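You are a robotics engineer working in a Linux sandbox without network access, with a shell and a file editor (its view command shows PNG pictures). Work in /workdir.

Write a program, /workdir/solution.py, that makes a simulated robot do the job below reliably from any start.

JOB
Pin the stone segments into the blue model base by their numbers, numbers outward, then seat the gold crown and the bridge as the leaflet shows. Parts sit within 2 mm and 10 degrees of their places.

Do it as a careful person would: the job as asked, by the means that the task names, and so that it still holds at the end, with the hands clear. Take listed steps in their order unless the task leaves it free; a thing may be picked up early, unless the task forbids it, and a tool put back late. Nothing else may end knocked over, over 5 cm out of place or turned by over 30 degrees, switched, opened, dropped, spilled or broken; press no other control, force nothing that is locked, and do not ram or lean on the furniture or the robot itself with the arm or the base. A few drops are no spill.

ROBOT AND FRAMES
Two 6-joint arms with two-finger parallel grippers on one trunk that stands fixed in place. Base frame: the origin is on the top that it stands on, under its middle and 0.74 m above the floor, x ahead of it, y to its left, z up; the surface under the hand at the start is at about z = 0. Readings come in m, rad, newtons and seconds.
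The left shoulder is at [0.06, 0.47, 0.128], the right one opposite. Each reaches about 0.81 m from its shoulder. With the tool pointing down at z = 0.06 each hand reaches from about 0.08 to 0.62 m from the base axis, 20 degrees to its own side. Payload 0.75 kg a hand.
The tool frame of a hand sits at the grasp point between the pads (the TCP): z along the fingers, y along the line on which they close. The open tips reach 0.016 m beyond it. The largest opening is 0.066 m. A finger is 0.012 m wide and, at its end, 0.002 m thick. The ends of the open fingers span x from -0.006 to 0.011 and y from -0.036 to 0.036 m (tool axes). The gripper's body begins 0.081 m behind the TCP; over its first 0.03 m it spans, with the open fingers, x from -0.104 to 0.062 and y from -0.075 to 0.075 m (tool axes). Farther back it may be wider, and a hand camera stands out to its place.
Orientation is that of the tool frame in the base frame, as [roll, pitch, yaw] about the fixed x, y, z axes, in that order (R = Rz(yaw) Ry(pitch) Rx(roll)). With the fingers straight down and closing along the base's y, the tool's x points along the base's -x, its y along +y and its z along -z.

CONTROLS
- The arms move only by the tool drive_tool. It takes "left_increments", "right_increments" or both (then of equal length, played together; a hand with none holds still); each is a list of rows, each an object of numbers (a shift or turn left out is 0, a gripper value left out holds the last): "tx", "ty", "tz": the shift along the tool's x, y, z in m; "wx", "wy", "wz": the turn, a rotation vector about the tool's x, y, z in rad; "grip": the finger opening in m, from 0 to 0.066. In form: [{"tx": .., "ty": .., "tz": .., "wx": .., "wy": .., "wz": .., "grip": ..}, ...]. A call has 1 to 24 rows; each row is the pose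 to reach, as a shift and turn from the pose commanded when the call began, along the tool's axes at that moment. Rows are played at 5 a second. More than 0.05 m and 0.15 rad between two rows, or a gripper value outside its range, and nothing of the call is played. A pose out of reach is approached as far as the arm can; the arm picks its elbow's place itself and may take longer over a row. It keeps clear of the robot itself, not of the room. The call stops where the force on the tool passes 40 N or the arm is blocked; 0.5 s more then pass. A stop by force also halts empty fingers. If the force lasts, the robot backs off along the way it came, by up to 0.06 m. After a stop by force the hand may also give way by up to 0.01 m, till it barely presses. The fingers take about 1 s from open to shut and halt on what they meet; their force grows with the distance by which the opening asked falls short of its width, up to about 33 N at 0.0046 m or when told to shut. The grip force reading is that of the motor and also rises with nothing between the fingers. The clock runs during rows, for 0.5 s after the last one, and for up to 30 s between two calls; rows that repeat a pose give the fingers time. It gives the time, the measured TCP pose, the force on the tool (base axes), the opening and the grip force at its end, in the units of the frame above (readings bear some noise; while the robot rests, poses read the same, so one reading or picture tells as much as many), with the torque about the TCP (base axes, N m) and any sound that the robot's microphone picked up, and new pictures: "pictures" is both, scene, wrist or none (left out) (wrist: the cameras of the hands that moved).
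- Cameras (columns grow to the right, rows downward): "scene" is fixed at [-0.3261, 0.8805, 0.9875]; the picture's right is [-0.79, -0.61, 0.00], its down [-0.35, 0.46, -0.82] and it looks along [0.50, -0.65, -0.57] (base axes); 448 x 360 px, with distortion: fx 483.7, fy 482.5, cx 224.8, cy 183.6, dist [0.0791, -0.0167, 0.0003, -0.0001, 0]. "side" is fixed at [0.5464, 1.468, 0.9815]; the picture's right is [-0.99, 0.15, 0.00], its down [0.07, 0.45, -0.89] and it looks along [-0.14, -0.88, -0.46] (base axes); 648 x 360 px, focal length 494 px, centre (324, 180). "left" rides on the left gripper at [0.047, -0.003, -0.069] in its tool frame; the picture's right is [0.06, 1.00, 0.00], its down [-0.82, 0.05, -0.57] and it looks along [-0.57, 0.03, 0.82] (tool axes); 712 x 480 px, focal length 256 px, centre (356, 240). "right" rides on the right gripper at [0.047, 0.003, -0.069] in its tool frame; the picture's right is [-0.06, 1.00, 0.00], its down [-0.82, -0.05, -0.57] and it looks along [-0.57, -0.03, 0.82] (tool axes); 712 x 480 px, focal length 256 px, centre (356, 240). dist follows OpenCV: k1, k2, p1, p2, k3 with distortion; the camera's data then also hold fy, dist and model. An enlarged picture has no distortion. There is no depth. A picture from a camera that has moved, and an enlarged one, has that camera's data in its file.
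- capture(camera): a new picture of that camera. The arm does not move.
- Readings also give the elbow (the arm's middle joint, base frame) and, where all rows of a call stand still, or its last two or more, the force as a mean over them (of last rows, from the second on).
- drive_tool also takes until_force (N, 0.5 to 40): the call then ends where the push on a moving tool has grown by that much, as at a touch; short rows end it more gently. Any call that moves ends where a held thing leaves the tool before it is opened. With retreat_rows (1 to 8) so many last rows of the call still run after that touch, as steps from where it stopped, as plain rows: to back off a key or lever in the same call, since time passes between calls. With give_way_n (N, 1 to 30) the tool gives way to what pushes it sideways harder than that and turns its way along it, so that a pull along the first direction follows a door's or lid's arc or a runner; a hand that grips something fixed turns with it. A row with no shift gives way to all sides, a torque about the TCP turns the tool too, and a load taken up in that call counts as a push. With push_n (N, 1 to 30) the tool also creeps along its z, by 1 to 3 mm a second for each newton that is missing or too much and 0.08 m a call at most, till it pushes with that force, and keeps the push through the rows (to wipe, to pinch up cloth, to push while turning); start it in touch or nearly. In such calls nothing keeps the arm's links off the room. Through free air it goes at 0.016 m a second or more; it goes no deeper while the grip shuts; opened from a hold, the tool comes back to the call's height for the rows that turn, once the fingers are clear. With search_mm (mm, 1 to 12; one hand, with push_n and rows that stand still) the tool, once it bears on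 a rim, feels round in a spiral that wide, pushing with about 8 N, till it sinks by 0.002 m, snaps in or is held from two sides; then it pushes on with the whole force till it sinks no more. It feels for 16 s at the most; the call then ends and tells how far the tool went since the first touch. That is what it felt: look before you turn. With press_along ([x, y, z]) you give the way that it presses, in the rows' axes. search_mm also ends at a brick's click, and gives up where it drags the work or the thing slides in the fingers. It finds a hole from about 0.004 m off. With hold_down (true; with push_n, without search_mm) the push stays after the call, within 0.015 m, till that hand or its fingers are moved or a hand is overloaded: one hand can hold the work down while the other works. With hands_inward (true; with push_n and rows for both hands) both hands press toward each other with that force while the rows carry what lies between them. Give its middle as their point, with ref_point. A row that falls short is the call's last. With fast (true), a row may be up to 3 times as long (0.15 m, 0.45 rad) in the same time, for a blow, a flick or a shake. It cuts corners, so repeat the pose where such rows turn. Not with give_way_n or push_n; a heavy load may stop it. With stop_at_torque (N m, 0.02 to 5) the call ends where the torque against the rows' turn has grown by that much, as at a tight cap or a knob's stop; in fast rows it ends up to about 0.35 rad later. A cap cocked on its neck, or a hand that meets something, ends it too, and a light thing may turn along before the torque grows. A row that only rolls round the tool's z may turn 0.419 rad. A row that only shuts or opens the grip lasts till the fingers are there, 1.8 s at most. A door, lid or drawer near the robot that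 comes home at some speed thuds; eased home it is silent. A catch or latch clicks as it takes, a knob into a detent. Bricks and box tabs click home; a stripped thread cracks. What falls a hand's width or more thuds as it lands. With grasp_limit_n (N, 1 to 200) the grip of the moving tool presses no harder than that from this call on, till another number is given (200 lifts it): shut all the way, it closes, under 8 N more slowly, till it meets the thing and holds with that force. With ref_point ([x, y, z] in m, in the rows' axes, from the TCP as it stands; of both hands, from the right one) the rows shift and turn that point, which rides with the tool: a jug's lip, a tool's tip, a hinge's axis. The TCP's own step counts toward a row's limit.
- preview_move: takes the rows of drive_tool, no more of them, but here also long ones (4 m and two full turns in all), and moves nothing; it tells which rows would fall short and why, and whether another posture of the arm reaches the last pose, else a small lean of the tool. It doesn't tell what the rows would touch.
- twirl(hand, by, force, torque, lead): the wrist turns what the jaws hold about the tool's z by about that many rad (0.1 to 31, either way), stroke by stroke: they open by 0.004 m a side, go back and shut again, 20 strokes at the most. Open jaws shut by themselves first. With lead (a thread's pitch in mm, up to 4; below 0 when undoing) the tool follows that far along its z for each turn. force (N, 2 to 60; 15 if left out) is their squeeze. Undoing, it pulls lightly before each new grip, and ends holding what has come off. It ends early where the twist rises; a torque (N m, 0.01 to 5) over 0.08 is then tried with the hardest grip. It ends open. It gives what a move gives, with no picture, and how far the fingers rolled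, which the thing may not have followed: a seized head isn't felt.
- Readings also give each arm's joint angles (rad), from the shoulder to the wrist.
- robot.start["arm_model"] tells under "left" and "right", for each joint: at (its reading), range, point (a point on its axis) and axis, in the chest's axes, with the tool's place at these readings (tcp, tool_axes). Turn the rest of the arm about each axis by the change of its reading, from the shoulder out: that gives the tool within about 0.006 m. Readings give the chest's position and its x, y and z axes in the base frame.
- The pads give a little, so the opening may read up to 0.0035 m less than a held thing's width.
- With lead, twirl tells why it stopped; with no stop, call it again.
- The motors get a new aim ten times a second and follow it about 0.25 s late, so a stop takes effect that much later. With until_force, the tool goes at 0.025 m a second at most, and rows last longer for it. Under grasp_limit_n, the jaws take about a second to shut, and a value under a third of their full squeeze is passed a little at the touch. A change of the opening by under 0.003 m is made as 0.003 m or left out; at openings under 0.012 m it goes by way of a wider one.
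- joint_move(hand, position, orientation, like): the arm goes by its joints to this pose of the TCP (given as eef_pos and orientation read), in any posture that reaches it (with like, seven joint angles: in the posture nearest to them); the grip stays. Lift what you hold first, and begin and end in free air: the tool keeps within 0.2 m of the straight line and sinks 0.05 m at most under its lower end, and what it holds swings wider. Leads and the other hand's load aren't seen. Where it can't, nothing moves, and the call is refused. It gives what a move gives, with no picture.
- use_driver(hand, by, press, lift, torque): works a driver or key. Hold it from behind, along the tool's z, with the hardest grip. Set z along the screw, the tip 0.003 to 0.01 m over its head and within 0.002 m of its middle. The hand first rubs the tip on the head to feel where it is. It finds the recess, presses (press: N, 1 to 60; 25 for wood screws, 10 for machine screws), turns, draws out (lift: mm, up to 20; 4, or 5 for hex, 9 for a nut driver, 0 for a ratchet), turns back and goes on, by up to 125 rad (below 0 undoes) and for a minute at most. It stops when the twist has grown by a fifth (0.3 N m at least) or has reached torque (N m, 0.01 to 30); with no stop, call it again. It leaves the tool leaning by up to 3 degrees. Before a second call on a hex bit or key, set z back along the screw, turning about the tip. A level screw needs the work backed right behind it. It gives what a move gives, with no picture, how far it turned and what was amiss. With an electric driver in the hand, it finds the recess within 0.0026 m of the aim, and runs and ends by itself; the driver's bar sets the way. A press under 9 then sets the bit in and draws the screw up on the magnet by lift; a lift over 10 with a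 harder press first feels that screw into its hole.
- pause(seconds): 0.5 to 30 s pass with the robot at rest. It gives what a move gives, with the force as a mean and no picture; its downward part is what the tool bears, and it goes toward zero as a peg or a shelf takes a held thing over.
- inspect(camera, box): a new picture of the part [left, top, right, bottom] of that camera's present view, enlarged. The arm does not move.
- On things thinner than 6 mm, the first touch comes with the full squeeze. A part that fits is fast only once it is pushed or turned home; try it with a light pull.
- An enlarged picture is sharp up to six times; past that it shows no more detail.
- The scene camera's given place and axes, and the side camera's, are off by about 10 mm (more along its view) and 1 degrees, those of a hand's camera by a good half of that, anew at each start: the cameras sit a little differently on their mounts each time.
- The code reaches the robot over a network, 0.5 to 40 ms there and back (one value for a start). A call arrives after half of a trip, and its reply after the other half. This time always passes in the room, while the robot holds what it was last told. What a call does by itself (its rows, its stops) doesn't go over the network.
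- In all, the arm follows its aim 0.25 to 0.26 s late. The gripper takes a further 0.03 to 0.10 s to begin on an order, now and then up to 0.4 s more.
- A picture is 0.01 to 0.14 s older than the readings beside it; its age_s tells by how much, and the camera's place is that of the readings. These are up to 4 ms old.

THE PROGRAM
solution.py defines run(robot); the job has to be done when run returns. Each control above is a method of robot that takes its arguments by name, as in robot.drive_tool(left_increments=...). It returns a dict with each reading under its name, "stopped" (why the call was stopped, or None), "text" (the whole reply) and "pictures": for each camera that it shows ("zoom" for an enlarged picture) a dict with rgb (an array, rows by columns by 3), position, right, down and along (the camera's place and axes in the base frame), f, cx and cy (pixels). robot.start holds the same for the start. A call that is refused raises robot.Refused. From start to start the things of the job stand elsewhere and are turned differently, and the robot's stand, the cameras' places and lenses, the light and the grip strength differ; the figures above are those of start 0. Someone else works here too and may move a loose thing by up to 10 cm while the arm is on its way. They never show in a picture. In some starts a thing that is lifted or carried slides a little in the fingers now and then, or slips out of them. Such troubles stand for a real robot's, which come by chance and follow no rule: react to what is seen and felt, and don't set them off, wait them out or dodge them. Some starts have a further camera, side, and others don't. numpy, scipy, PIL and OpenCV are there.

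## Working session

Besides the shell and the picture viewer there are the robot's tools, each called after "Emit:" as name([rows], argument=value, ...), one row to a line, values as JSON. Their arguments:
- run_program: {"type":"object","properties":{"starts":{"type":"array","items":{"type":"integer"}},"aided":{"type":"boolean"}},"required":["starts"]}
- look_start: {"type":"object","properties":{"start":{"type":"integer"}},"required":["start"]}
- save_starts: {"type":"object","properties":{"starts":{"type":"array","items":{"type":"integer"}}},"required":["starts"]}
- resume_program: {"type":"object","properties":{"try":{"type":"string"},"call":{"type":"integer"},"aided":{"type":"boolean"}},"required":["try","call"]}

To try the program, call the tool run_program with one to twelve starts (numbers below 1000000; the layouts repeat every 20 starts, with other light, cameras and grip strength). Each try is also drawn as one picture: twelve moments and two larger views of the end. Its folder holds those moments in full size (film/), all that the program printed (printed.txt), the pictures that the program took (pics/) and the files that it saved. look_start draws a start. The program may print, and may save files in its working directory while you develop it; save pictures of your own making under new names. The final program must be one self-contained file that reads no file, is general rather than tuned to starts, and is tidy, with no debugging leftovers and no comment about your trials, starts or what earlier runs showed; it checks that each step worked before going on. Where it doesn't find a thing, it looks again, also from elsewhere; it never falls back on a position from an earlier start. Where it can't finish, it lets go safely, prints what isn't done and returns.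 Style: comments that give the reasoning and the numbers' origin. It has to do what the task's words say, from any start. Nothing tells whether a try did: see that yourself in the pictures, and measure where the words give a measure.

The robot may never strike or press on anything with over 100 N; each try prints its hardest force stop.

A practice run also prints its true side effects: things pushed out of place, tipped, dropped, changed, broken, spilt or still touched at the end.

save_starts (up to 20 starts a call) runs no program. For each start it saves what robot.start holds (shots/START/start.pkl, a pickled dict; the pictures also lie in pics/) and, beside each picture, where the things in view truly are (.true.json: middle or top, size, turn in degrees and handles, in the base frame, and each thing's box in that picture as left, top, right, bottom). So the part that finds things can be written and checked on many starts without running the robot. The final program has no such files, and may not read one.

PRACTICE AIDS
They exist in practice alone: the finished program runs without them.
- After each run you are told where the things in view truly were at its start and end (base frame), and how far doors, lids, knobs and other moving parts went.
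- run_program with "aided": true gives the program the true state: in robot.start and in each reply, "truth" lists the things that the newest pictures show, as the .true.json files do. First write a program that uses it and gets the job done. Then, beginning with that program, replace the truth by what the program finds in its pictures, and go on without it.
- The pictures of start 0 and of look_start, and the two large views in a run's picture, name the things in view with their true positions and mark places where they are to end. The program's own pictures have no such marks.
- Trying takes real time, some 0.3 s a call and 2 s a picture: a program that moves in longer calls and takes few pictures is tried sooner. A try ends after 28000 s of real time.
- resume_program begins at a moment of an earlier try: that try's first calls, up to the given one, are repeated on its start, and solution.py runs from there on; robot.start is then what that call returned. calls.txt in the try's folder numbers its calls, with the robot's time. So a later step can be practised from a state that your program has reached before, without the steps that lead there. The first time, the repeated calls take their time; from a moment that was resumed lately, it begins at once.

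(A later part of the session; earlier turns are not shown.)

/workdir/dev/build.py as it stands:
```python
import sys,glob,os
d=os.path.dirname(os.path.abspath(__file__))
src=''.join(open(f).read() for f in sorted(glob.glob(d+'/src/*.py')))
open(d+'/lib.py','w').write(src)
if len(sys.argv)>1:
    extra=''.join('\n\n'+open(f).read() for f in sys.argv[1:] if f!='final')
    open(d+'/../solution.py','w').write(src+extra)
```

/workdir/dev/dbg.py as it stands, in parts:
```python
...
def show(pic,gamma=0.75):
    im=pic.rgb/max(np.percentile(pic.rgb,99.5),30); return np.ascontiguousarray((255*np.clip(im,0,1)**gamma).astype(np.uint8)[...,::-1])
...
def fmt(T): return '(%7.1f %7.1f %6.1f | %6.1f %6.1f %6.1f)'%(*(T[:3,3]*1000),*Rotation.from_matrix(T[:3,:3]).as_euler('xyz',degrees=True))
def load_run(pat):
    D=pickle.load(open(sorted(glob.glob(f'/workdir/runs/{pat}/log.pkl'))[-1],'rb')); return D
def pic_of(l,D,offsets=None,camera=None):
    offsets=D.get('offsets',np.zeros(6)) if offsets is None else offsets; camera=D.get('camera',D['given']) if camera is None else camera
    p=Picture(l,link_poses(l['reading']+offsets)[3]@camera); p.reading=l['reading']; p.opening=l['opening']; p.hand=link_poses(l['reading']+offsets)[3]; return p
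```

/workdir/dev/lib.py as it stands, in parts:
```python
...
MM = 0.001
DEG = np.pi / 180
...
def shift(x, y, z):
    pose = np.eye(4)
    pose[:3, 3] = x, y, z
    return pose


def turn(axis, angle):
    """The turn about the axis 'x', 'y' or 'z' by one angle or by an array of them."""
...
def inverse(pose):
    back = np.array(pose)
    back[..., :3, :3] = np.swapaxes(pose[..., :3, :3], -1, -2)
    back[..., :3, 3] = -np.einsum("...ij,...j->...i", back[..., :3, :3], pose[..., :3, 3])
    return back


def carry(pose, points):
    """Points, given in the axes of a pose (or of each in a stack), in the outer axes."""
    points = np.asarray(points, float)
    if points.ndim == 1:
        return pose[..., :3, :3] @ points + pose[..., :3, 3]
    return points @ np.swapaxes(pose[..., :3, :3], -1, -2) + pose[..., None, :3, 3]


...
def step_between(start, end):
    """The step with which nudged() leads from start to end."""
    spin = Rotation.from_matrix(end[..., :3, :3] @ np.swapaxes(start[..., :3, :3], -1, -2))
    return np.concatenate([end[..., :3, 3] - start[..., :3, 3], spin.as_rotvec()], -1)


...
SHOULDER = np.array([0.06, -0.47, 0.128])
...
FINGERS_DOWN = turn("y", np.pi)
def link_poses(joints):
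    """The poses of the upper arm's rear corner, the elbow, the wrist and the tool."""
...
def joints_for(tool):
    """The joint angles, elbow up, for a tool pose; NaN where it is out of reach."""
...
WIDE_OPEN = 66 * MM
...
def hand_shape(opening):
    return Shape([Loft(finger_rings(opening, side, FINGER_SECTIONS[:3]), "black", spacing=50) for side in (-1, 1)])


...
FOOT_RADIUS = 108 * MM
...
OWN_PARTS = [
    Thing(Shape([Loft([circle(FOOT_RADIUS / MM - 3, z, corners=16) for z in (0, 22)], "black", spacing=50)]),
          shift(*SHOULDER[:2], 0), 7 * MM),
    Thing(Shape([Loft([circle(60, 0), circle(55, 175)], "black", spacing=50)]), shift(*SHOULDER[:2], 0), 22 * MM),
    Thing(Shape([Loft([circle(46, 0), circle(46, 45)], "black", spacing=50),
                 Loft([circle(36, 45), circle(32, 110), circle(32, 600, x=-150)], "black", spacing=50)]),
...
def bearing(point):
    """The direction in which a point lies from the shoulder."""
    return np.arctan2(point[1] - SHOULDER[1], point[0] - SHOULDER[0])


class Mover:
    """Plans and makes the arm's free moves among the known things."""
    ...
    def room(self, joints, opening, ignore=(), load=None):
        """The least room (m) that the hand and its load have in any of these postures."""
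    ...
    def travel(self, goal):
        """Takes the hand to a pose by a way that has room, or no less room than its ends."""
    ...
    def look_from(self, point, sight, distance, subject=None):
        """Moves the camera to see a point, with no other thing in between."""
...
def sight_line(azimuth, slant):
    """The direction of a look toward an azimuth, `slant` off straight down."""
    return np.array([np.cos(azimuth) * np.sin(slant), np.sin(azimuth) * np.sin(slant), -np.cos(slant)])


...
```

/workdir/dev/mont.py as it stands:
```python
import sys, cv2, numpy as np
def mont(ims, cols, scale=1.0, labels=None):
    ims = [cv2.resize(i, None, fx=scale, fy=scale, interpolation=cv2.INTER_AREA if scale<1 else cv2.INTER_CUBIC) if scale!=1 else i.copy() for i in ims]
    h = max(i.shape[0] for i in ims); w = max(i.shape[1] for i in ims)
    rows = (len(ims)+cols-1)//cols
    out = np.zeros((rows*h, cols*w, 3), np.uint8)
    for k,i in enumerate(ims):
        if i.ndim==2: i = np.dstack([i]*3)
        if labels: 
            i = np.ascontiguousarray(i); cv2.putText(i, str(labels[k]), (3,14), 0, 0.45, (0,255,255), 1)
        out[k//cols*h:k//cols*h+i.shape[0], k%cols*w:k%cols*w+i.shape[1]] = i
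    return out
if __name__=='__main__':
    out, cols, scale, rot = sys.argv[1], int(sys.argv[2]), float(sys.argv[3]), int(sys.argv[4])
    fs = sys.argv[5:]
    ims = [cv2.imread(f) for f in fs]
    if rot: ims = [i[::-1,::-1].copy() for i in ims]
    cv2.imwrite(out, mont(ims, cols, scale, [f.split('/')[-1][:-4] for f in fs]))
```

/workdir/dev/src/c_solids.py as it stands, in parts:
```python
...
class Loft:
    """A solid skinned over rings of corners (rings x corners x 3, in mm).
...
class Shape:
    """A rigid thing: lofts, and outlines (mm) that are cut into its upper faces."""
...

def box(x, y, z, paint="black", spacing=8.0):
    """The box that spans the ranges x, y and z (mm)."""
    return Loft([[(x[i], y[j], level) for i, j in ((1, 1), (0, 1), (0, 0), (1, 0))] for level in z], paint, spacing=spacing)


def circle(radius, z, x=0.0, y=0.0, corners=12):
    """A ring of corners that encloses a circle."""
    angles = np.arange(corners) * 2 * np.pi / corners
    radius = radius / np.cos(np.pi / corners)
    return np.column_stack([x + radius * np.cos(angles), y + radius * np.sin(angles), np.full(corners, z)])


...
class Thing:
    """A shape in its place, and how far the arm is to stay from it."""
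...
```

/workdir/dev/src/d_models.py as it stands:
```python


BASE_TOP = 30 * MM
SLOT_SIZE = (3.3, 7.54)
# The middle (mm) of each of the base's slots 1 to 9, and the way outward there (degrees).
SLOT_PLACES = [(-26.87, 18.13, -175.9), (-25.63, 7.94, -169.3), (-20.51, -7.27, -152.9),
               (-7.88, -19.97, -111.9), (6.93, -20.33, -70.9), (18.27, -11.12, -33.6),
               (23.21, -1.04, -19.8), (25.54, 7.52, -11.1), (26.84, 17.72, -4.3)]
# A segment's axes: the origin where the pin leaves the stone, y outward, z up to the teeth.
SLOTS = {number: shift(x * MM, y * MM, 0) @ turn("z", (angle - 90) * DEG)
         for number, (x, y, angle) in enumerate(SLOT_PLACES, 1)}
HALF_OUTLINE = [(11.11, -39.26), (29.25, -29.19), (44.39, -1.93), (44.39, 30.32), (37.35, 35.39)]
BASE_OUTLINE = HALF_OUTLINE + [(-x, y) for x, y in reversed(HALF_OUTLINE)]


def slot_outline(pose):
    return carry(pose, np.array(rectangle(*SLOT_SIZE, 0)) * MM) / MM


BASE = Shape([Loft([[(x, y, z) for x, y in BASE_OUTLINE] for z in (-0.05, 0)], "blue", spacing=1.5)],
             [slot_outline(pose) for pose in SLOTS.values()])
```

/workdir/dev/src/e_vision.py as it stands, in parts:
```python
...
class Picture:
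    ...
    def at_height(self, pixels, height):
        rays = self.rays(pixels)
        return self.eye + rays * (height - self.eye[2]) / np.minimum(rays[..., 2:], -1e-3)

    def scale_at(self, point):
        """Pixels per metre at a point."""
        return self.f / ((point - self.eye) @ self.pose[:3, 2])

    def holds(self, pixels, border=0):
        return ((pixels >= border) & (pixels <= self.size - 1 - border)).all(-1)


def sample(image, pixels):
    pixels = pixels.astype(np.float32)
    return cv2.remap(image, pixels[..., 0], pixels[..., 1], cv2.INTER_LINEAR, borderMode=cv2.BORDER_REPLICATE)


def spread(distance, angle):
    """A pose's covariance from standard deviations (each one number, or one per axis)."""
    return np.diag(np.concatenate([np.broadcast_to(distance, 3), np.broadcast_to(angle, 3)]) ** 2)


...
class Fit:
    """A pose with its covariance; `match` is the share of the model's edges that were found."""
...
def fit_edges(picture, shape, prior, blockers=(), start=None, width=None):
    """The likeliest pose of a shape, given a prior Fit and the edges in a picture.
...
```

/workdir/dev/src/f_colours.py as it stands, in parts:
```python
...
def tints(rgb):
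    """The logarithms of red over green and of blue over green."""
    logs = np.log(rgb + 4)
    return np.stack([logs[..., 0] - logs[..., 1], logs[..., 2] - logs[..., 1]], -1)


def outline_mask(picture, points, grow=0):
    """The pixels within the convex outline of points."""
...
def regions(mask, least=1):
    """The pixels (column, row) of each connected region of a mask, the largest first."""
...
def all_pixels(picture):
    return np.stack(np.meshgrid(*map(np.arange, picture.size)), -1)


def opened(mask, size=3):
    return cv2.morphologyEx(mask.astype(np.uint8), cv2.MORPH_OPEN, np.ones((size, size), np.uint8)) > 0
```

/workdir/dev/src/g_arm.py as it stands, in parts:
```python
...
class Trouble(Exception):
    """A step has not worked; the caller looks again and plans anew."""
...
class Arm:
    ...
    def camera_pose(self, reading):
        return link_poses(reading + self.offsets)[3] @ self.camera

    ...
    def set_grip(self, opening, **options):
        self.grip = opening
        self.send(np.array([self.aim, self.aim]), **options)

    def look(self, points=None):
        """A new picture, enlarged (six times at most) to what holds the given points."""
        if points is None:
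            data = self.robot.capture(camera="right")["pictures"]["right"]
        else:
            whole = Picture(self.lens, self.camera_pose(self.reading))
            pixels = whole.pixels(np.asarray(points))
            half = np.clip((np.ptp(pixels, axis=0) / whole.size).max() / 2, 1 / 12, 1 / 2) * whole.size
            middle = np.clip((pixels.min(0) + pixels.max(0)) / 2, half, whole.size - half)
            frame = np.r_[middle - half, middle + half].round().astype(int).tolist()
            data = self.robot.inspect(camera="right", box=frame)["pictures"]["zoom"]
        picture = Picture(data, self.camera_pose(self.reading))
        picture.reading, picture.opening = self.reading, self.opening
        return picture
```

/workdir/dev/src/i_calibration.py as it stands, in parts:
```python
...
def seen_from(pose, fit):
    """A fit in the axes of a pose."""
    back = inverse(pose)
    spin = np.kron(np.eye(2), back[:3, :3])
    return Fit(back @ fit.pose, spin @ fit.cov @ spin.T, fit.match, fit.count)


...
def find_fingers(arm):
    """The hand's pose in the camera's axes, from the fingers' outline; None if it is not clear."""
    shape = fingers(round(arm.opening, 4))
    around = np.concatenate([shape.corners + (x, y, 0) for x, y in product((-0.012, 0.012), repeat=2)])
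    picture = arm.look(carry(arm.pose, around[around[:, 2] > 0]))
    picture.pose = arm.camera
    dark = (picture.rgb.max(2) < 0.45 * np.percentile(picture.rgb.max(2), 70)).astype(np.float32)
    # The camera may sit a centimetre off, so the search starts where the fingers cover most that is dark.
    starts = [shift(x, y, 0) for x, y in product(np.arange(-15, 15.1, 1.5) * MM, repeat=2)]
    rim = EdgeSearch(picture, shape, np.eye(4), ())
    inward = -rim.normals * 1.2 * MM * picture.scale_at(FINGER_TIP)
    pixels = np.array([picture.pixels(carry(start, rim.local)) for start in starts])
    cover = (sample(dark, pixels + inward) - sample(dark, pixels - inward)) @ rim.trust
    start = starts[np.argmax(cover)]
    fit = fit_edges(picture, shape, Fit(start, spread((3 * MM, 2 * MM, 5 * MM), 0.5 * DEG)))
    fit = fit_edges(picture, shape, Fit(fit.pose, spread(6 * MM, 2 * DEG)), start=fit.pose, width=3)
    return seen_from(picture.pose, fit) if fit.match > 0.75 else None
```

View /tmp/m.png

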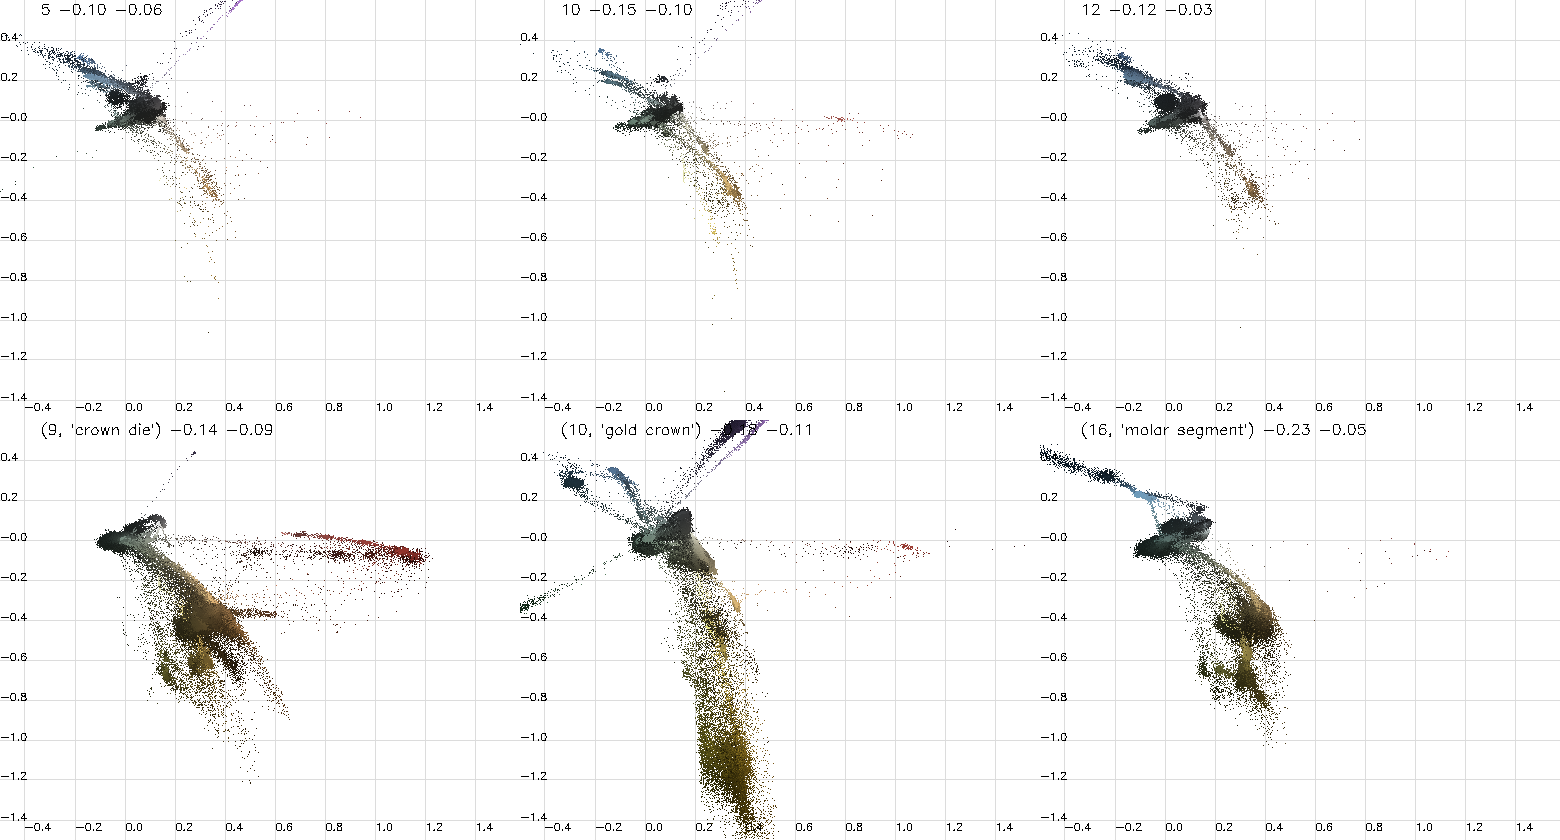

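```bash
cd /workdir/dev
python3 - <<'E'
s=open('src/d_models.py').read()
a=s.index("BASE = Shape")
s=s[:a]+'''BLUE_BLOCK = Shape([Loft([[(x, y, z) for x, y in BASE_OUTLINE] for z in (-14, 0)], "blue", spacing=1.5)])
BASE_FACE = Shape([Loft([[(x, y, z) for x, y in BASE_OUTLINE] for z in (-0.05, 0)], "blue", spacing=1.5)],
                  [slot_outline(pose) for pose in SLOTS.values()])
# With the dark disc under it, as high as the studs on that.
BASE = Shape(BLUE_BLOCK.lofts + [Loft([circle(58, z, corners=16) for z in (-30, -7)], "dark", spacing=50)])

RACK_TOP, RACK_PITCH = 18 * MM, 34 * MM


class Rack(Shape):
    """A white bar with a row of slots; its origin is the middle of its top."""

    def __init__(self, count):
        self.length = count * RACK_PITCH + 4 * MM
        self.slots = [shift((i - (count - 1) / 2) * RACK_PITCH, 0, 0) for i in range(count)]
        super().__init__([Loft([rounded(self.length / MM, 40, 3, z) for z in (-RACK_TOP / MM, 0)], "white",
                               crease=50 * DEG, spacing=1.5)], [slot_outline(pose) for pose in self.slots])


RACKS = [Rack(4), Rack(5)]
STAND_TOP = 10 * MM
STAND = Shape([Loft([rounded(100, 40, 3, z) for z in (-10, 0)], "dark", crease=50 * DEG, spacing=1.5)])
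'''
open('src/d_models.py','w').write(s)
s=open('src/c_solids.py').read()
s=s.replace('''def box(x''','''def rounded(length, width, corner, z):
    """A ring like a rectangle with its corners cut."""
    half = [(length / 2, width / 2 - corner), (length / 2 - corner, width / 2),
            (corner - length / 2, width / 2), (-length / 2, width / 2 - corner)]
    return [(side * x, side * y, z) for side in (1, -1) for x, y in half]


def box(x''')
open('src/c_solids.py','w').write(s)
s=open('src/i_calibration.py').read()
s=s.replace('''    around = np.concatenate([shape.corners + (x, y, 0) for x, y in product((-0.012, 0.012), repeat=2)])
    picture = arm.look(carry(arm.pose, around[around[:, 2] > 0]))
''','''    tips = shape.corners[shape.corners[:, 2] > 0]
    picture = arm.look(carry(arm.pose, np.concatenate([tips + (x, y, 0) for x, y in product((-0.032, 0.018), (-0.025, 0.025))])))
''').replace("np.arange(-15, 15.1, 1.5) * MM, repeat=2)]","np.arange(-16, 16.1, 1.6) * MM, repeat=2) for z in (-5 * MM, 0, 5 * MM)]").replace("starts = [shift(x, y, 0)","starts = [shift(x, y, z)").replace("spread((3 * MM, 2 * MM, 5 * MM), 0.5 * DEG)","spread((2 * MM, 1.5 * MM, 4 * MM), 0.5 * DEG)")
open('src/i_calibration.py','w').write(s)
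E
cat >> src/f_colours.py <<'E'


def hand_mask(picture):
    """The pixels that the fingers cover, with a wide rim."""
    mask = np.zeros(picture.size[::-1], bool)
    for loft in hand_shape(round(picture.opening, 3)).lofts:
        mask |= outline_mask(picture, carry(picture.hand, loft.corners), 3 * MM * picture.f / 0.1)
    # Their roots fill the picture's lower corners.
    rays = picture.rays(all_pixels(picture)) @ picture.hand[:3, :3]
    return mask | ((rays[..., 2] < -0.5 * rays[..., 0]) & (abs(rays[..., 1]) > 0.3))


def table_tint(picture):
    """The middle tint of the table, which fills most of the ground in front of the robot."""
    ground = picture.at_height(all_pixels(picture), 0)
    near = (abs(ground[..., :2] - (0.25, -0.25)) < (0.13, 0.25)).all(-1) & ~hand_mask(picture)
    return np.median(tints(picture.rgb[near]), axis=0)


class Colours:
    """A picture's pixels by kind.

    Against the table, grey and white are tinted about (0.12, 0.05), the stone (0.35, -0.38),
    brass (0.25, -0.65), gold (0.3, -1.1), the stumps (0.9, 0) and the base (-0.15, 0.25).
    """

    def __init__(self, picture, tint):
        self.picture = picture
        red, blue = self.red, self.blueness = np.moveaxis(tints(picture.rgb) - tint, -1, 0)
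        self.free = ~hand_mask(picture)
        self.bright = picture.rgb.max(2)
        greenish = self.free & (np.hypot(red + 0.03, blue + 0.01) < 0.095)
        self.level = np.percentile(self.bright[greenish], 70) if greenish.sum() > 500 else np.median(self.bright)
        self.table = greenish & (self.bright > 0.3 * self.level)
        self.warm = (red - blue > 0.36) & (self.bright > 0.15 * self.level)
        self.blue = self.free & (blue - red > 0.25) & (red < -0.03) & (self.bright > 0.3 * self.level)
        grey = self.free & ~self.table & (np.hypot(red - 0.13, blue - 0.03) < 0.17)
        self.pale = grey & (self.bright > 0.85 * self.level)
        self.dark = grey & ~self.pale
E
sed -i 's/        picture.reading, picture.opening = self.reading, self.opening/        picture.reading, picture.opening, picture.hand = self.reading, self.opening, self.pose/' src/g_arm.py
cat > src/j_survey.py <<'E'


# ---------------------------------------------------------------------------
# Surveying the table in wide pictures
# ---------------------------------------------------------------------------

DIRECTIONS = np.array([np.cos(np.arange(24) * np.pi / 12), np.sin(np.arange(24) * np.pi / 12)])


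def match_outlines(shape, poses, sightings):
    """Shifts each pose so that the shape's convex outline suits the pixels seen in some pictures.

    Returns the shifted poses and their root mean square misfits in metres.
    """
    poses = np.array(poses)
    heights = poses[:, 2, 3].copy()
    for _ in range(2):
        # The height is known to about 2 mm, where an outline's rim is good to 0.5 mm.
        rows, misses = [[0, 0, 0.25]], [0.25 * (heights - poses[:, 2, 3])[:, None]]
        middle = carry(poses, shape.middle).mean(0)
        for picture, pixels in sightings:
            scale = picture.scale_at(middle)
            reach = (picture.pixels(carry(poses, shape.corners)) @ DIRECTIONS).max(1)
            misses.append(((pixels @ DIRECTIONS).max(0) + 0.4 - reach) / scale)
            rows += list(((picture.pixels(middle + MM * np.eye(3)) - picture.pixels(middle)) @ DIRECTIONS).T / (scale * MM))
        rows, misses = np.array(rows), np.hstack(misses)
        steps = misses @ np.linalg.pinv(rows).T
        poses[:, :3, 3] += steps
    return poses, np.sqrt(((misses - steps @ rows.T) ** 2).mean(1))


def rim_of(pixels):
    return cv2.convexHull(pixels.astype(np.float32))[:, 0]


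def ground_area(picture, pixels, height):
    return cv2.contourArea(rim_of(picture.at_height(rim_of(pixels), height)[:, :2].clip(-1.5, 1.5)))


def covered(picture, things, grow=2):
    """The pixels that things take up."""
    mask = np.zeros(picture.size[::-1], bool)
    for thing in things:
        for loft in thing.shape.lofts:
            corners = carry(thing.pose, np.vstack([loft.outer_corners, loft.samples[:, :3]]))
            ahead = (corners - picture.eye) @ picture.pose[:3, 2] > 0.03
            if ahead.sum() > 2:
                mask |= outline_mask(picture, corners[ahead], grow)
    return mask


def find_base(colours, leaflets):
    """The Fit of the base in a picture, else only the middle of what may be the base, else None."""
    picture, guess = colours.picture, None
    for pixels in regions(opened(colours.blue & ~covered(picture, leaflets)), 60)[:4]:
        middle = picture.at_height(pixels.mean(0), BASE_TOP)
        # The block's top has 56 square cm; the other model's blue frame lies beyond the mast.
        if not 15e-4 < ground_area(picture, pixels, BASE_TOP) < 110e-4 or middle[1] > 0.12:
            continue
        guess = middle if guess is None else guess
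        poses, misfits = match_outlines(BLUE_BLOCK, shift(*middle) @ turn("z", np.arange(90) * 4 * DEG), [(picture, rim_of(pixels))])
        lowest = np.flatnonzero((misfits <= np.roll(misfits, 1)) & (misfits < np.roll(misfits, -1)))
        for index in lowest[np.argsort(misfits[lowest])][:3]:
            fit = fit_base(picture, poses[index], [], spread((2 * MM, 2 * MM, 6 * MM), 2.5 * DEG))
            if fit:
                return fit
    return guess


def hand_in(picture):
    return Thing(hand_shape(round(picture.opening, 3)), picture.hand)


def fit_base(picture, guess, blockers, doubt):
    """What one picture alone tells of the base's pose; None if it is not near the guess."""
    blockers = [hand_in(picture), *blockers]
    fit = fit_edges(picture, BASE_FACE, Fit(guess, doubt), blockers)
    fit = fit_edges(picture, BASE_FACE, Fit(fit.pose, spread(10 * MM, 5 * DEG)), blockers, fit.pose, 2)
    return fit if fit.match > 0.8 and fit.count > 120 else None


def find_wall(views):
    """How far the table reaches to the right (its least y), less a margin."""
    sides = []
    for colours in views:
        ground = colours.picture.at_height(np.argwhere(opened(colours.table, 5))[:, ::-1], 0)
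        sides += list(ground[(ground[:, 0] > 0.15) & (ground[:, 0] < 0.45), 1])
    sides = np.sort(sides)
    # The table goes on without a break; what lies beyond a gap is not table.
    thin = np.flatnonzero(sides[40:] - sides[:-40] > 6 * MM)
    thin = thin[sides[thin] < SHOULDER[1]]
    return sides[thin[-1] + 40 if len(thin) else 0] + 3 * MM


LEAFLET_WIDTH, LEAFLET_HEIGHT, LEAFLET_LEAN = 0.42, 0.27, 0.5     # an A3 sheet, 63 degrees steep


def leaflet_foot(colours, pixels):
    """The length and the pose (x away from the robot) of the edge on which a sheet stands."""
    rim = rim_of(colours.picture.at_height(pixels, 0)[:, :2].clip(-1.5, 1.5))
    rim = cv2.approxPolyDP(rim, 3 * MM, True)[:, 0]
    best = 0, None
    for start, end in zip(rim, np.roll(rim, -1, axis=0)):
        length = np.linalg.norm(end - start)
        pose = shift(*(start + end) / 2, 0) @ turn("z", np.arctan2(end[0] - start[0], start[1] - end[1]))
        if pose[0, 0] > 0.7 and length > best[0] and pose[0, 3] < 0.7:
            before = colours.picture.pixels(carry(pose, np.linspace((-0.012, -length / 2, 0), (-0.012, length / 2, 0), 30)))
            if sample(colours.table.astype(np.float32), before[None]).mean() > 0.3:
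                best = length, pose
    return best


def find_leaflets(views, margin):
    """The wedges that the large pale sheets take up."""
    sheets = []
    for colours in views:
        paper = cv2.morphologyEx(colours.pale.astype(np.uint8), cv2.MORPH_CLOSE, np.ones((5, 5), np.uint8))
        sheets += [(colours.picture, pixels, *leaflet_foot(colours, pixels)) for pixels in regions(opened(paper), 400)
                   if ground_area(colours.picture, pixels, 0) > 0.016]
    sheets.sort(key=lambda sheet: -sheet[2])
    leaflets = []
    while sheets and sheets[0][2] > 0.06:
        pose, span, others = sheets[0][3], np.zeros(2), []
        for sheet in sheets:
            eye, rays = carry(inverse(pose), sheet[0].eye), sheet[0].rays(sheet[1]) @ pose[:3, :3]
            slope = np.array([1, 0, -LEAFLET_LEAN])
            along = eye[1] - rays[:, 1] * (eye @ slope) / np.maximum(rays @ slope, 1e-3)
            wider = np.array([min(span[0], np.percentile(along, 0.5)), max(span[1], np.percentile(along, 99.5))])
            if np.ptp(wider) < LEAFLET_WIDTH + 0.05 or sheet is sheets[0]:
                span = wider
            else:
                others.append(sheet)
        # What has not been seen of it may be on either side.
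        span += np.array([-1, 1]) * max(LEAFLET_WIDTH - np.ptp(span), 0)
        profile = np.array([(0, 0), (LEAFLET_LEAN * LEAFLET_HEIGHT, LEAFLET_HEIGHT), (0.2, 0)])
        wedge = Loft([[(x / MM, y / MM, z / MM) for x, z in profile] for y in span], "white", spacing=30)
        leaflets.append(Thing(Shape([wedge]), pose, margin))
        sheets = others
    return leaflets


class Plan:
    """A map of the table from above, in cells of a millimetre."""
    CORNER, SIZE = np.array([-0.08, -0.70]), (640, 900)

    def __init__(self, views, hiding):
        self.views = views
        self.cells = np.stack(np.meshgrid(*map(np.arange, self.SIZE)), -1) * MM + self.CORNER
        self.clear = [colours.free & ~covered(colours.picture, hiding) for colours in views]

    def share(self, kind, height):
        """For each cell at a height, the share of the views that show a kind of colour; NaN if none see it."""
        points = np.dstack([self.cells, np.full(self.cells.shape[:2], height)])
        votes = voters = 0
        for colours, clear in zip(self.views, self.clear):
            pixels = colours.picture.pixels(points)
            near = np.linalg.norm(points - colours.picture.eye, axis=-1) < 0.5
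            seen = sample(clear.astype(np.float32), pixels) * colours.picture.holds(pixels) * near
            votes, voters = votes + seen * sample(getattr(colours, kind).astype(np.float32), pixels), voters + seen
        return votes / np.where(voters > 0.5, voters, np.nan)

    def bars(self, kind, height):
        """The pose (x lengthwise), length and width of each patch of a colour at a height."""
        mask = cv2.morphologyEx((self.share(kind, height) > 0.6).astype(np.uint8), cv2.MORPH_CLOSE, np.ones((5, 5), np.uint8))
        for cells in regions(opened(mask, 7), 1200):
            middle, sides, angle = cv2.minAreaRect(cells.astype(np.float32))
            angle += 90 * (sides[0] < sides[1])
            yield (shift(*(np.array(middle) * MM + self.CORNER), height) @ turn("z", angle * DEG),
                   max(sides) * MM, min(sides) * MM)

    def racks(self):
        return [Thing(rack, pose) for pose, length, width in self.bars("pale", RACK_TOP) for rack in RACKS
                if abs(length - rack.length) < 14 * MM and abs(width - 40 * MM) < 10 * MM]

    def stands(self):
        return [Thing(STAND, pose) for pose, length, width in self.bars("dark", STAND_TOP)
                if abs(length - 100 * MM) < 14 * MM and abs(width - 40 * MM) < 12 * MM]

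    def spots(self):
        """Where there are things of the stone's or the gold's colour, and of about a part's size."""
        found = []
        for colours, clear in zip(self.views, self.clear):
            picture = colours.picture
            for pixels in regions(cv2.dilate((colours.warm & clear).astype(np.uint8), np.ones((3, 3), np.uint8)), 30):
                middle = picture.at_height(pixels.mean(0), 12 * MM)
                area = len(pixels) / picture.scale_at(middle) ** 2
                slant = np.linalg.norm((middle - picture.eye)[:2]) / picture.eye[2]
                red, blue = (np.median(tint[pixels[:, 1], pixels[:, 0]]) for tint in (colours.red, colours.blueness))
                if 0.6e-4 < area < 16e-4 and slant < 1.3 and red < 0.6 and blue < -0.15:
                    found.append((slant, middle))
        spots = []
        # The steepest view places a thing best; in a slanting one it shifts with its height.
        for slant, middle in sorted(found, key=lambda spot: spot[0]):
            if all(np.linalg.norm(middle - other) > (14 + 14 * slant) * MM for other in spots):
                spots.append(middle)
        return spots
E
cat > src/m_job.py <<'E'


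# ---------------------------------------------------------------------------
# The job
# ---------------------------------------------------------------------------

class Job:
    def __init__(self, robot):
        self.arm = Arm(robot)
        self.mover = Mover(self.arm)
        self.tint = None
        self.base = None
        self.overviews = []

    def colours(self, picture):
        return Colours(picture, self.tint)

    def overview(self):
        picture = self.arm.look()
        self.overviews.append(picture)
        return picture

    def locate_base(self):
        """Looks over the table from above until something like the base shows; returns its middle."""
        for x, y, z, yaw, pitch in ((0.27, -0.27, 0.27, 0, 0.15), (0.27, -0.15, 0.27, 0, 0.0), (0.22, -0.22, 0.22, 0.3, 0.5),
                                    (0.28, -0.36, 0.26, 0, 0.2), (0.26, -0.05, 0.26, 0, 0.3)):
            self.mover.travel(shift(x, y, z) @ turn("z", yaw) @ turn("y", pitch) @ FINGERS_DOWN)
            picture = self.overview()
            if self.tint is None:
                self.tint = table_tint(picture)
            # Before the calibration, places may be 25 mm off.
            self.mover.leaflets = find_leaflets([self.colours(view) for view in self.overviews], 25 * MM)
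            found = find_base(self.colours(picture), self.mover.leaflets)
            if found is not None and self.mover.leaflets:
                return found.pose[:3, 3] if isinstance(found, Fit) else found
        raise Trouble("the base was not found")

    def calibrate(self):
        """Looks at the fingers, and at the base from all round, until the views agree."""
        arm, mover = self.arm, self.mover
        middle = self.locate_base()
        finger_views, base_views, base = [], [], None
        for opening in (0.022, 0.046, 0.03, 0.056, 0.016, 0.04):
            arm.set_grip(opening)
            fit = find_fingers(arm)
            if fit:
                finger_views.append(fit)
                arm.camera = inverse(fit.pose)
            elif opening != 0.022:
                mover.look_from(middle + (0, 0, 0.05), sight_line(1000 * opening, 0.3), 0.2)
            if len(finger_views) == 2:
                break
        else:
            raise Trouble("the fingers could not be made out")
        arm.set_grip(WIDE_OPEN)
        # Each view bends the joints differently: yaw of the hand, its lean, and the camera's distance.
        for count, (yaw, pitch, roll, distance) in enumerate(3 * [
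                (0, 0.2, 0, 0.2), (1.2, -0.3, 0.2, 0.17), (2.4, 0.3, 0, 0.17), (0, 0.75, 0.3, 0.24), (0, -0.35, 0, 0.17),
                (-1.2, -0.3, -0.2, 0.17), (-2.4, 0.3, 0, 0.17), (-1.3, 0.5, 0.4, 0.2)]):
            pose = turn("z", bearing(middle) + yaw) @ turn("y", pitch) @ turn("x", roll) @ FINGERS_DOWN
            pose[:3, 3] = middle - pose[:3, :3] @ (arm.camera[:3, 3] + distance * np.array([-0.25, 0, 0.97]))
            if mover.room(joints_for(pose), arm.grip) < 12 * MM or mover.lowest(pose) < 0.07:
                continue
            mover.travel(pose)
            picture = arm.look(middle + np.array(circle(0.06 if len(base_views) > 2 else 0.075, 0)))
            fit = find_base(self.colours(picture), mover.leaflets)
            if not isinstance(fit, Fit):
                middle = self.locate_base() if fit is None else fit
                continue
            if len(base_views) > 2 and np.linalg.norm((fit.pose - base)[:2, 3]) > 12 * MM:
                base_views = []     # it has been moved
            base_views.append((picture.reading, seen_from(picture.pose, fit)))
            base, misfits = calibrate(arm, finger_views, base_views, fit.pose)
            middle = base[:3, 3]
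            if count >= 6 and (misfits < 6).sum() >= 5:
                self.base = Thing(BASE, base)
                self.misfits = misfits
                return
        raise Trouble("the views of the base do not agree")

    def survey(self, twist=0.0):
        """Wide pictures that cover the table between them, as a Plan."""
        arm, mover = self.arm, self.mover
        for x, y in ((0.13, -0.3), (0.3, -0.45), (0.36, -0.2), (0.33, 0.0), (0.14, -0.06)):
            pose = turn("z", twist) @ turn("y", 0.15) @ FINGERS_DOWN
            for x_less, pitch in product((0, 0.03, 0.06), (0, 0.25, -0.25, 0.5)):
                leant = turn("y", pitch) @ pose
                leant[:3, 3] = (x - x_less, y, 0) - leant[:3, :3] @ (arm.camera[:3, 3] + 0.29 * np.array([-0.12, 0, 0.99]))
                if mover.room(joints_for(leant), arm.grip) > 10 * MM:
                    mover.travel(leant)
                    self.overview()
                    break
        for picture in self.overviews:
            picture.pose, picture.hand = arm.camera_pose(picture.reading), link_poses(picture.reading + arm.offsets)[3]
        views = [self.colours(picture) for picture in self.overviews]
        mover.leaflets = find_leaflets(views, 6 * MM)
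        mover.wall = min(find_wall(views), SHOULDER[1] - FOOT_RADIUS)
        self.overviews = []
        return Plan(views, mover.leaflets + OWN_PARTS)
E
cat > xcommon.py <<'E'
import pickle
def pack(p,**kw): return dict(rgb=p.raw,f=p.f,cx=p.centre[0]+.5,cy=p.centre[1]+.5,reading=p.reading,opening=p.opening,**kw)
def logged(J):
    A=J.arm; J.log=[]; J.kind={}; _look=A.look
    def look(points=None):
        p=_look(points); J.log.append(pack(p,**J.kind)); return p
    A.look=look
def dump(J,robot,**kw):
    A=J.arm; pickle.dump(dict(log=J.log,given=A.given_camera,camera=A.camera,offsets=A.offsets,tint=J.tint,base=J.base and J.base.pose,truth=robot.start['truth'],**kw),open('log.pkl','wb'))
E
cat > x6.py <<'E'
def run(robot):
    np.set_printoptions(precision=2, suppress=True, linewidth=200)
    J=Job(robot); logged(J); A=J.arm
    try:
        J.kind=dict(kind='cal'); J.calibrate()
        print('off',A.offsets/DEG,'cam',step_between(A.given_camera,A.camera)*[1e3,1e3,1e3,57.3,57.3,57.3],'mis',J.misfits,J.base.pose[:3,3]*1e3)
        J.kind=dict(kind='survey'); P=J.survey()
        print('wall %.3f'%J.mover.wall,len(J.mover.leaflets),len(P.racks()),len(P.stands()),len(P.spots()))
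    finally: dump(J,robot)
E
python3 build.py xcommon.py x6.py
cat > /tmp/a.py <<'E'
import sys; sys.path.insert(0,'/workdir/dev')
from dbg import *
ims=[]
for s in (5,10,12):
    D=load_run(f'013_start{s}')
    P=[pic_of(l,D) for l in D['log'] if l['kind'].startswith('over')]
    t=time.time(); tint=table_tint(P[0]); C=[Colours(p,tint) for p in P]; print(time.time()-t)
    L=find_leaflets(C[:1],0.02); print(s,tint,find_wall(C),[(fmt(l.pose),l.shape.corners[:,1].min(),l.shape.corners[:,1].max()) for l in L])
    for c in C:
        f=find_base(c,L); print(f if not isinstance(f,Fit) else (fmt(f.pose),f.match))
        im=show(c.picture)//2
        for m,col in ((c.table,(0,90,0)),(c.pale,(120,120,120)),(c.blue,(127,0,0)),(c.warm,(0,60,127)),(c.dark,(60,0,60)),(~c.free,(0,0,40))): im[m]+=np.array(col,np.uint8)
        ims.append(im[::-1,::-1])
cv2.imwrite('/tmp/m.png',mont(ims,2,0.7))
E
python3 /tmp/a.py
```

```text
0.3118774890899658
5 [-0.096 -0.053] -0.6353796892078951 [('(  475.9  -265.6    0.0 |    0.0    0.0    7.5)', np.float64(-0.29107973078181887), np.float64(0.2967639705901795))]
('(  212.8  -224.9   27.9 |    2.4    3.8   97.8)', np.float64(0.9926904723635012))
('(  218.9  -218.9   29.3 |    2.7    3.7   98.8)', np.float64(0.99867665037544))
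0.4837021827697754
10 [-0.152 -0.092] -0.600118833927578 [('(  464.9  -281.4    0.0 |    0.0    0.0    4.7)', np.float64(-0.2663551234420719), np.float64(0.26993546899732923))]
('(  331.5  -191.1   26.3 |   -4.4    3.1   88.7)', np.float64(0.9980661568375196))
('(  326.3  -184.8   32.0 |   -4.7    2.1   89.6)', np.float64(0.9986765738879365))
0.3466825485229492
12 [-0.122 -0.025] -0.5750600881607727 [('(  420.0  -275.9    0.0 |    0.0    0.0   -1.9)', np.float64(-0.27720422241478915), np.float64(0.2813470601152078))]
('(  239.4  -203.6   37.6 |   -1.2    0.5  -89.6)', np.float64(0.9980144065519911))
('(  243.5  -205.0   37.0 |   -1.6    1.0  -89.9)', np.float64(0.9894535621994565))
```

View /tmp/m.png

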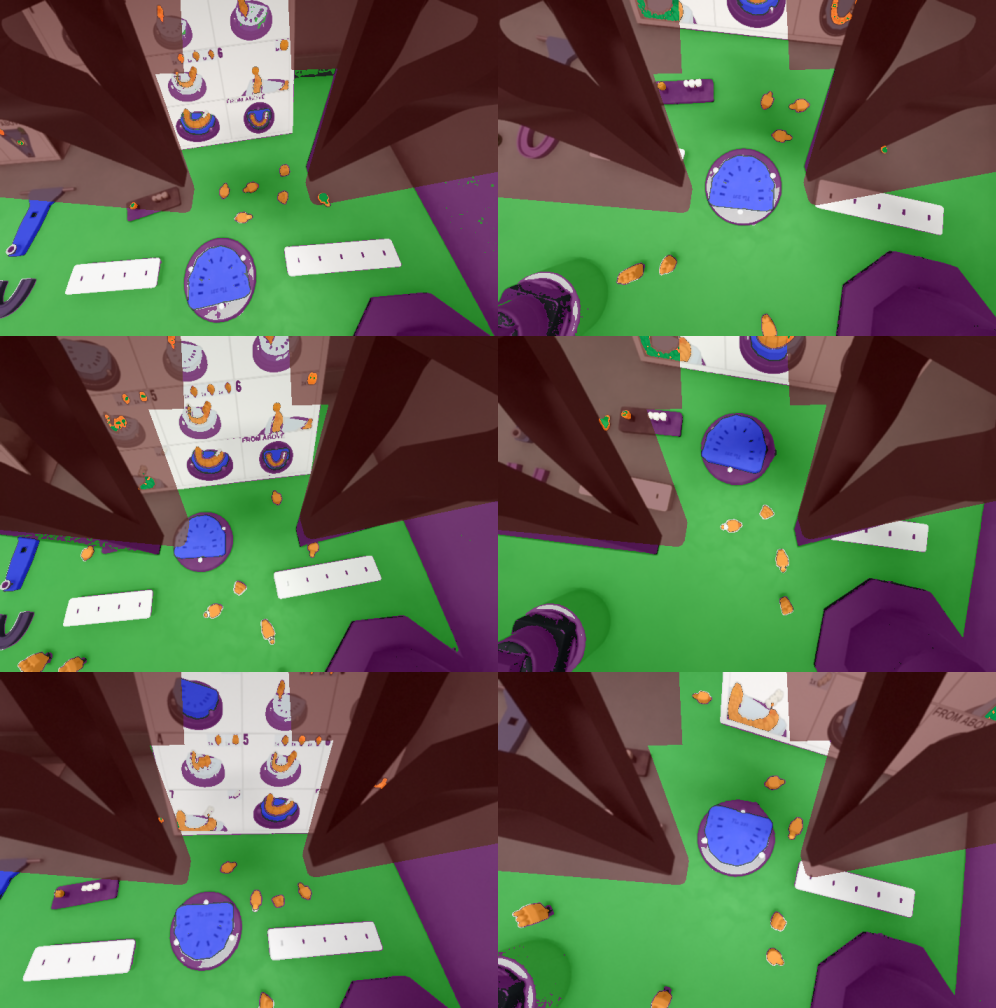

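```bash
cd /workdir/dev; python3 - <<'E'
s=open('src/f_colours.py').read()
a=s.index("    # Their roots fill"); b=s.index("def table_tint")
s=s[:a]+"    return mask\n\n\n"+s[b:]
open('src/f_colours.py','w').write(s)
E
python3 build.py xcommon.py x6.py
cat > t_survey.py <<'E'
from dbg import *
import sys,os
def truth_of(s):
    T={}
    for f in glob.glob(f'/workdir/shots/{s%20}/pics/*.true.json'):
        for t in json.load(open(f))['things']: T[(t['name'],round(t['centre'][1],1) if t['name'] in('leaflet','die rack') else 0)]=t
    return list(T.values())
def is_part(n): return 'segment' in n or n.endswith(' die')
if __name__=='__main__':
  ims=[]
  for f in sorted(glob.glob(f'/workdir/runs/{sys.argv[1]}/log.pkl')):
    D=pickle.load(open(f,'rb')); s=int(f.split('start')[1].split('/')[0]); T=truth_of(s)
    C=[Colours(pic_of(l,D),D['tint']) for l in D['log'] if l['f']<260]
    t=time.time(); L=find_leaflets(C,.006); P=Plan(C,L+OWN_PARTS); R=P.racks(); S=P.stands(); sp=P.spots(); t=time.time()-t
    miss=[(x['name'],int(1000*min(np.linalg.norm(p[:2]-x['centre'][:2]) for p in sp))) for x in T if is_part(x['name'])]
    print(s,'t %.1f wall %.3f racks %d stands %d spots %d'%(t,find_wall(C),len(R),len(S),len(sp)),[m[1] for m in miss],'base err',(D['base'][:2,3]-T[0]['centre'][:2])*1000 if D['base'] is not None else None)
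    im=np.nan_to_num(np.dstack([P.share('pale',.018),P.share('table',0)*.5,P.share('warm',.008)]),nan=.25); im=np.ascontiguousarray((im*255).astype(np.uint8))
    px=lambda p:tuple(((np.asarray(p)[:2]-P.CORNER)*1000).astype(int).tolist())
    for th in L+R+S+OWN_PARTS[:1]:
        cv2.polylines(im,[cv2.convexHull(np.array([px(c) for c in carry(th.pose,th.shape.corners)]))],True,(0,255,255),2)
    for p in sp: cv2.circle(im,px(p),16,(255,255,255),2)
    for x in T:
        if is_part(x['name']): cv2.circle(im,px(x['centre']),3,(0,255,255),-1)
    cv2.line(im,px((0,find_wall(C))),px((.5,find_wall(C))),(0,255,255),2)
    ims.append(np.ascontiguousarray(im.transpose(1,0,2)[::-1,::-1]))
  cv2.imwrite('/tmp/m.png',mont(ims,3,0.55))
E
```

```text
(no output)
```

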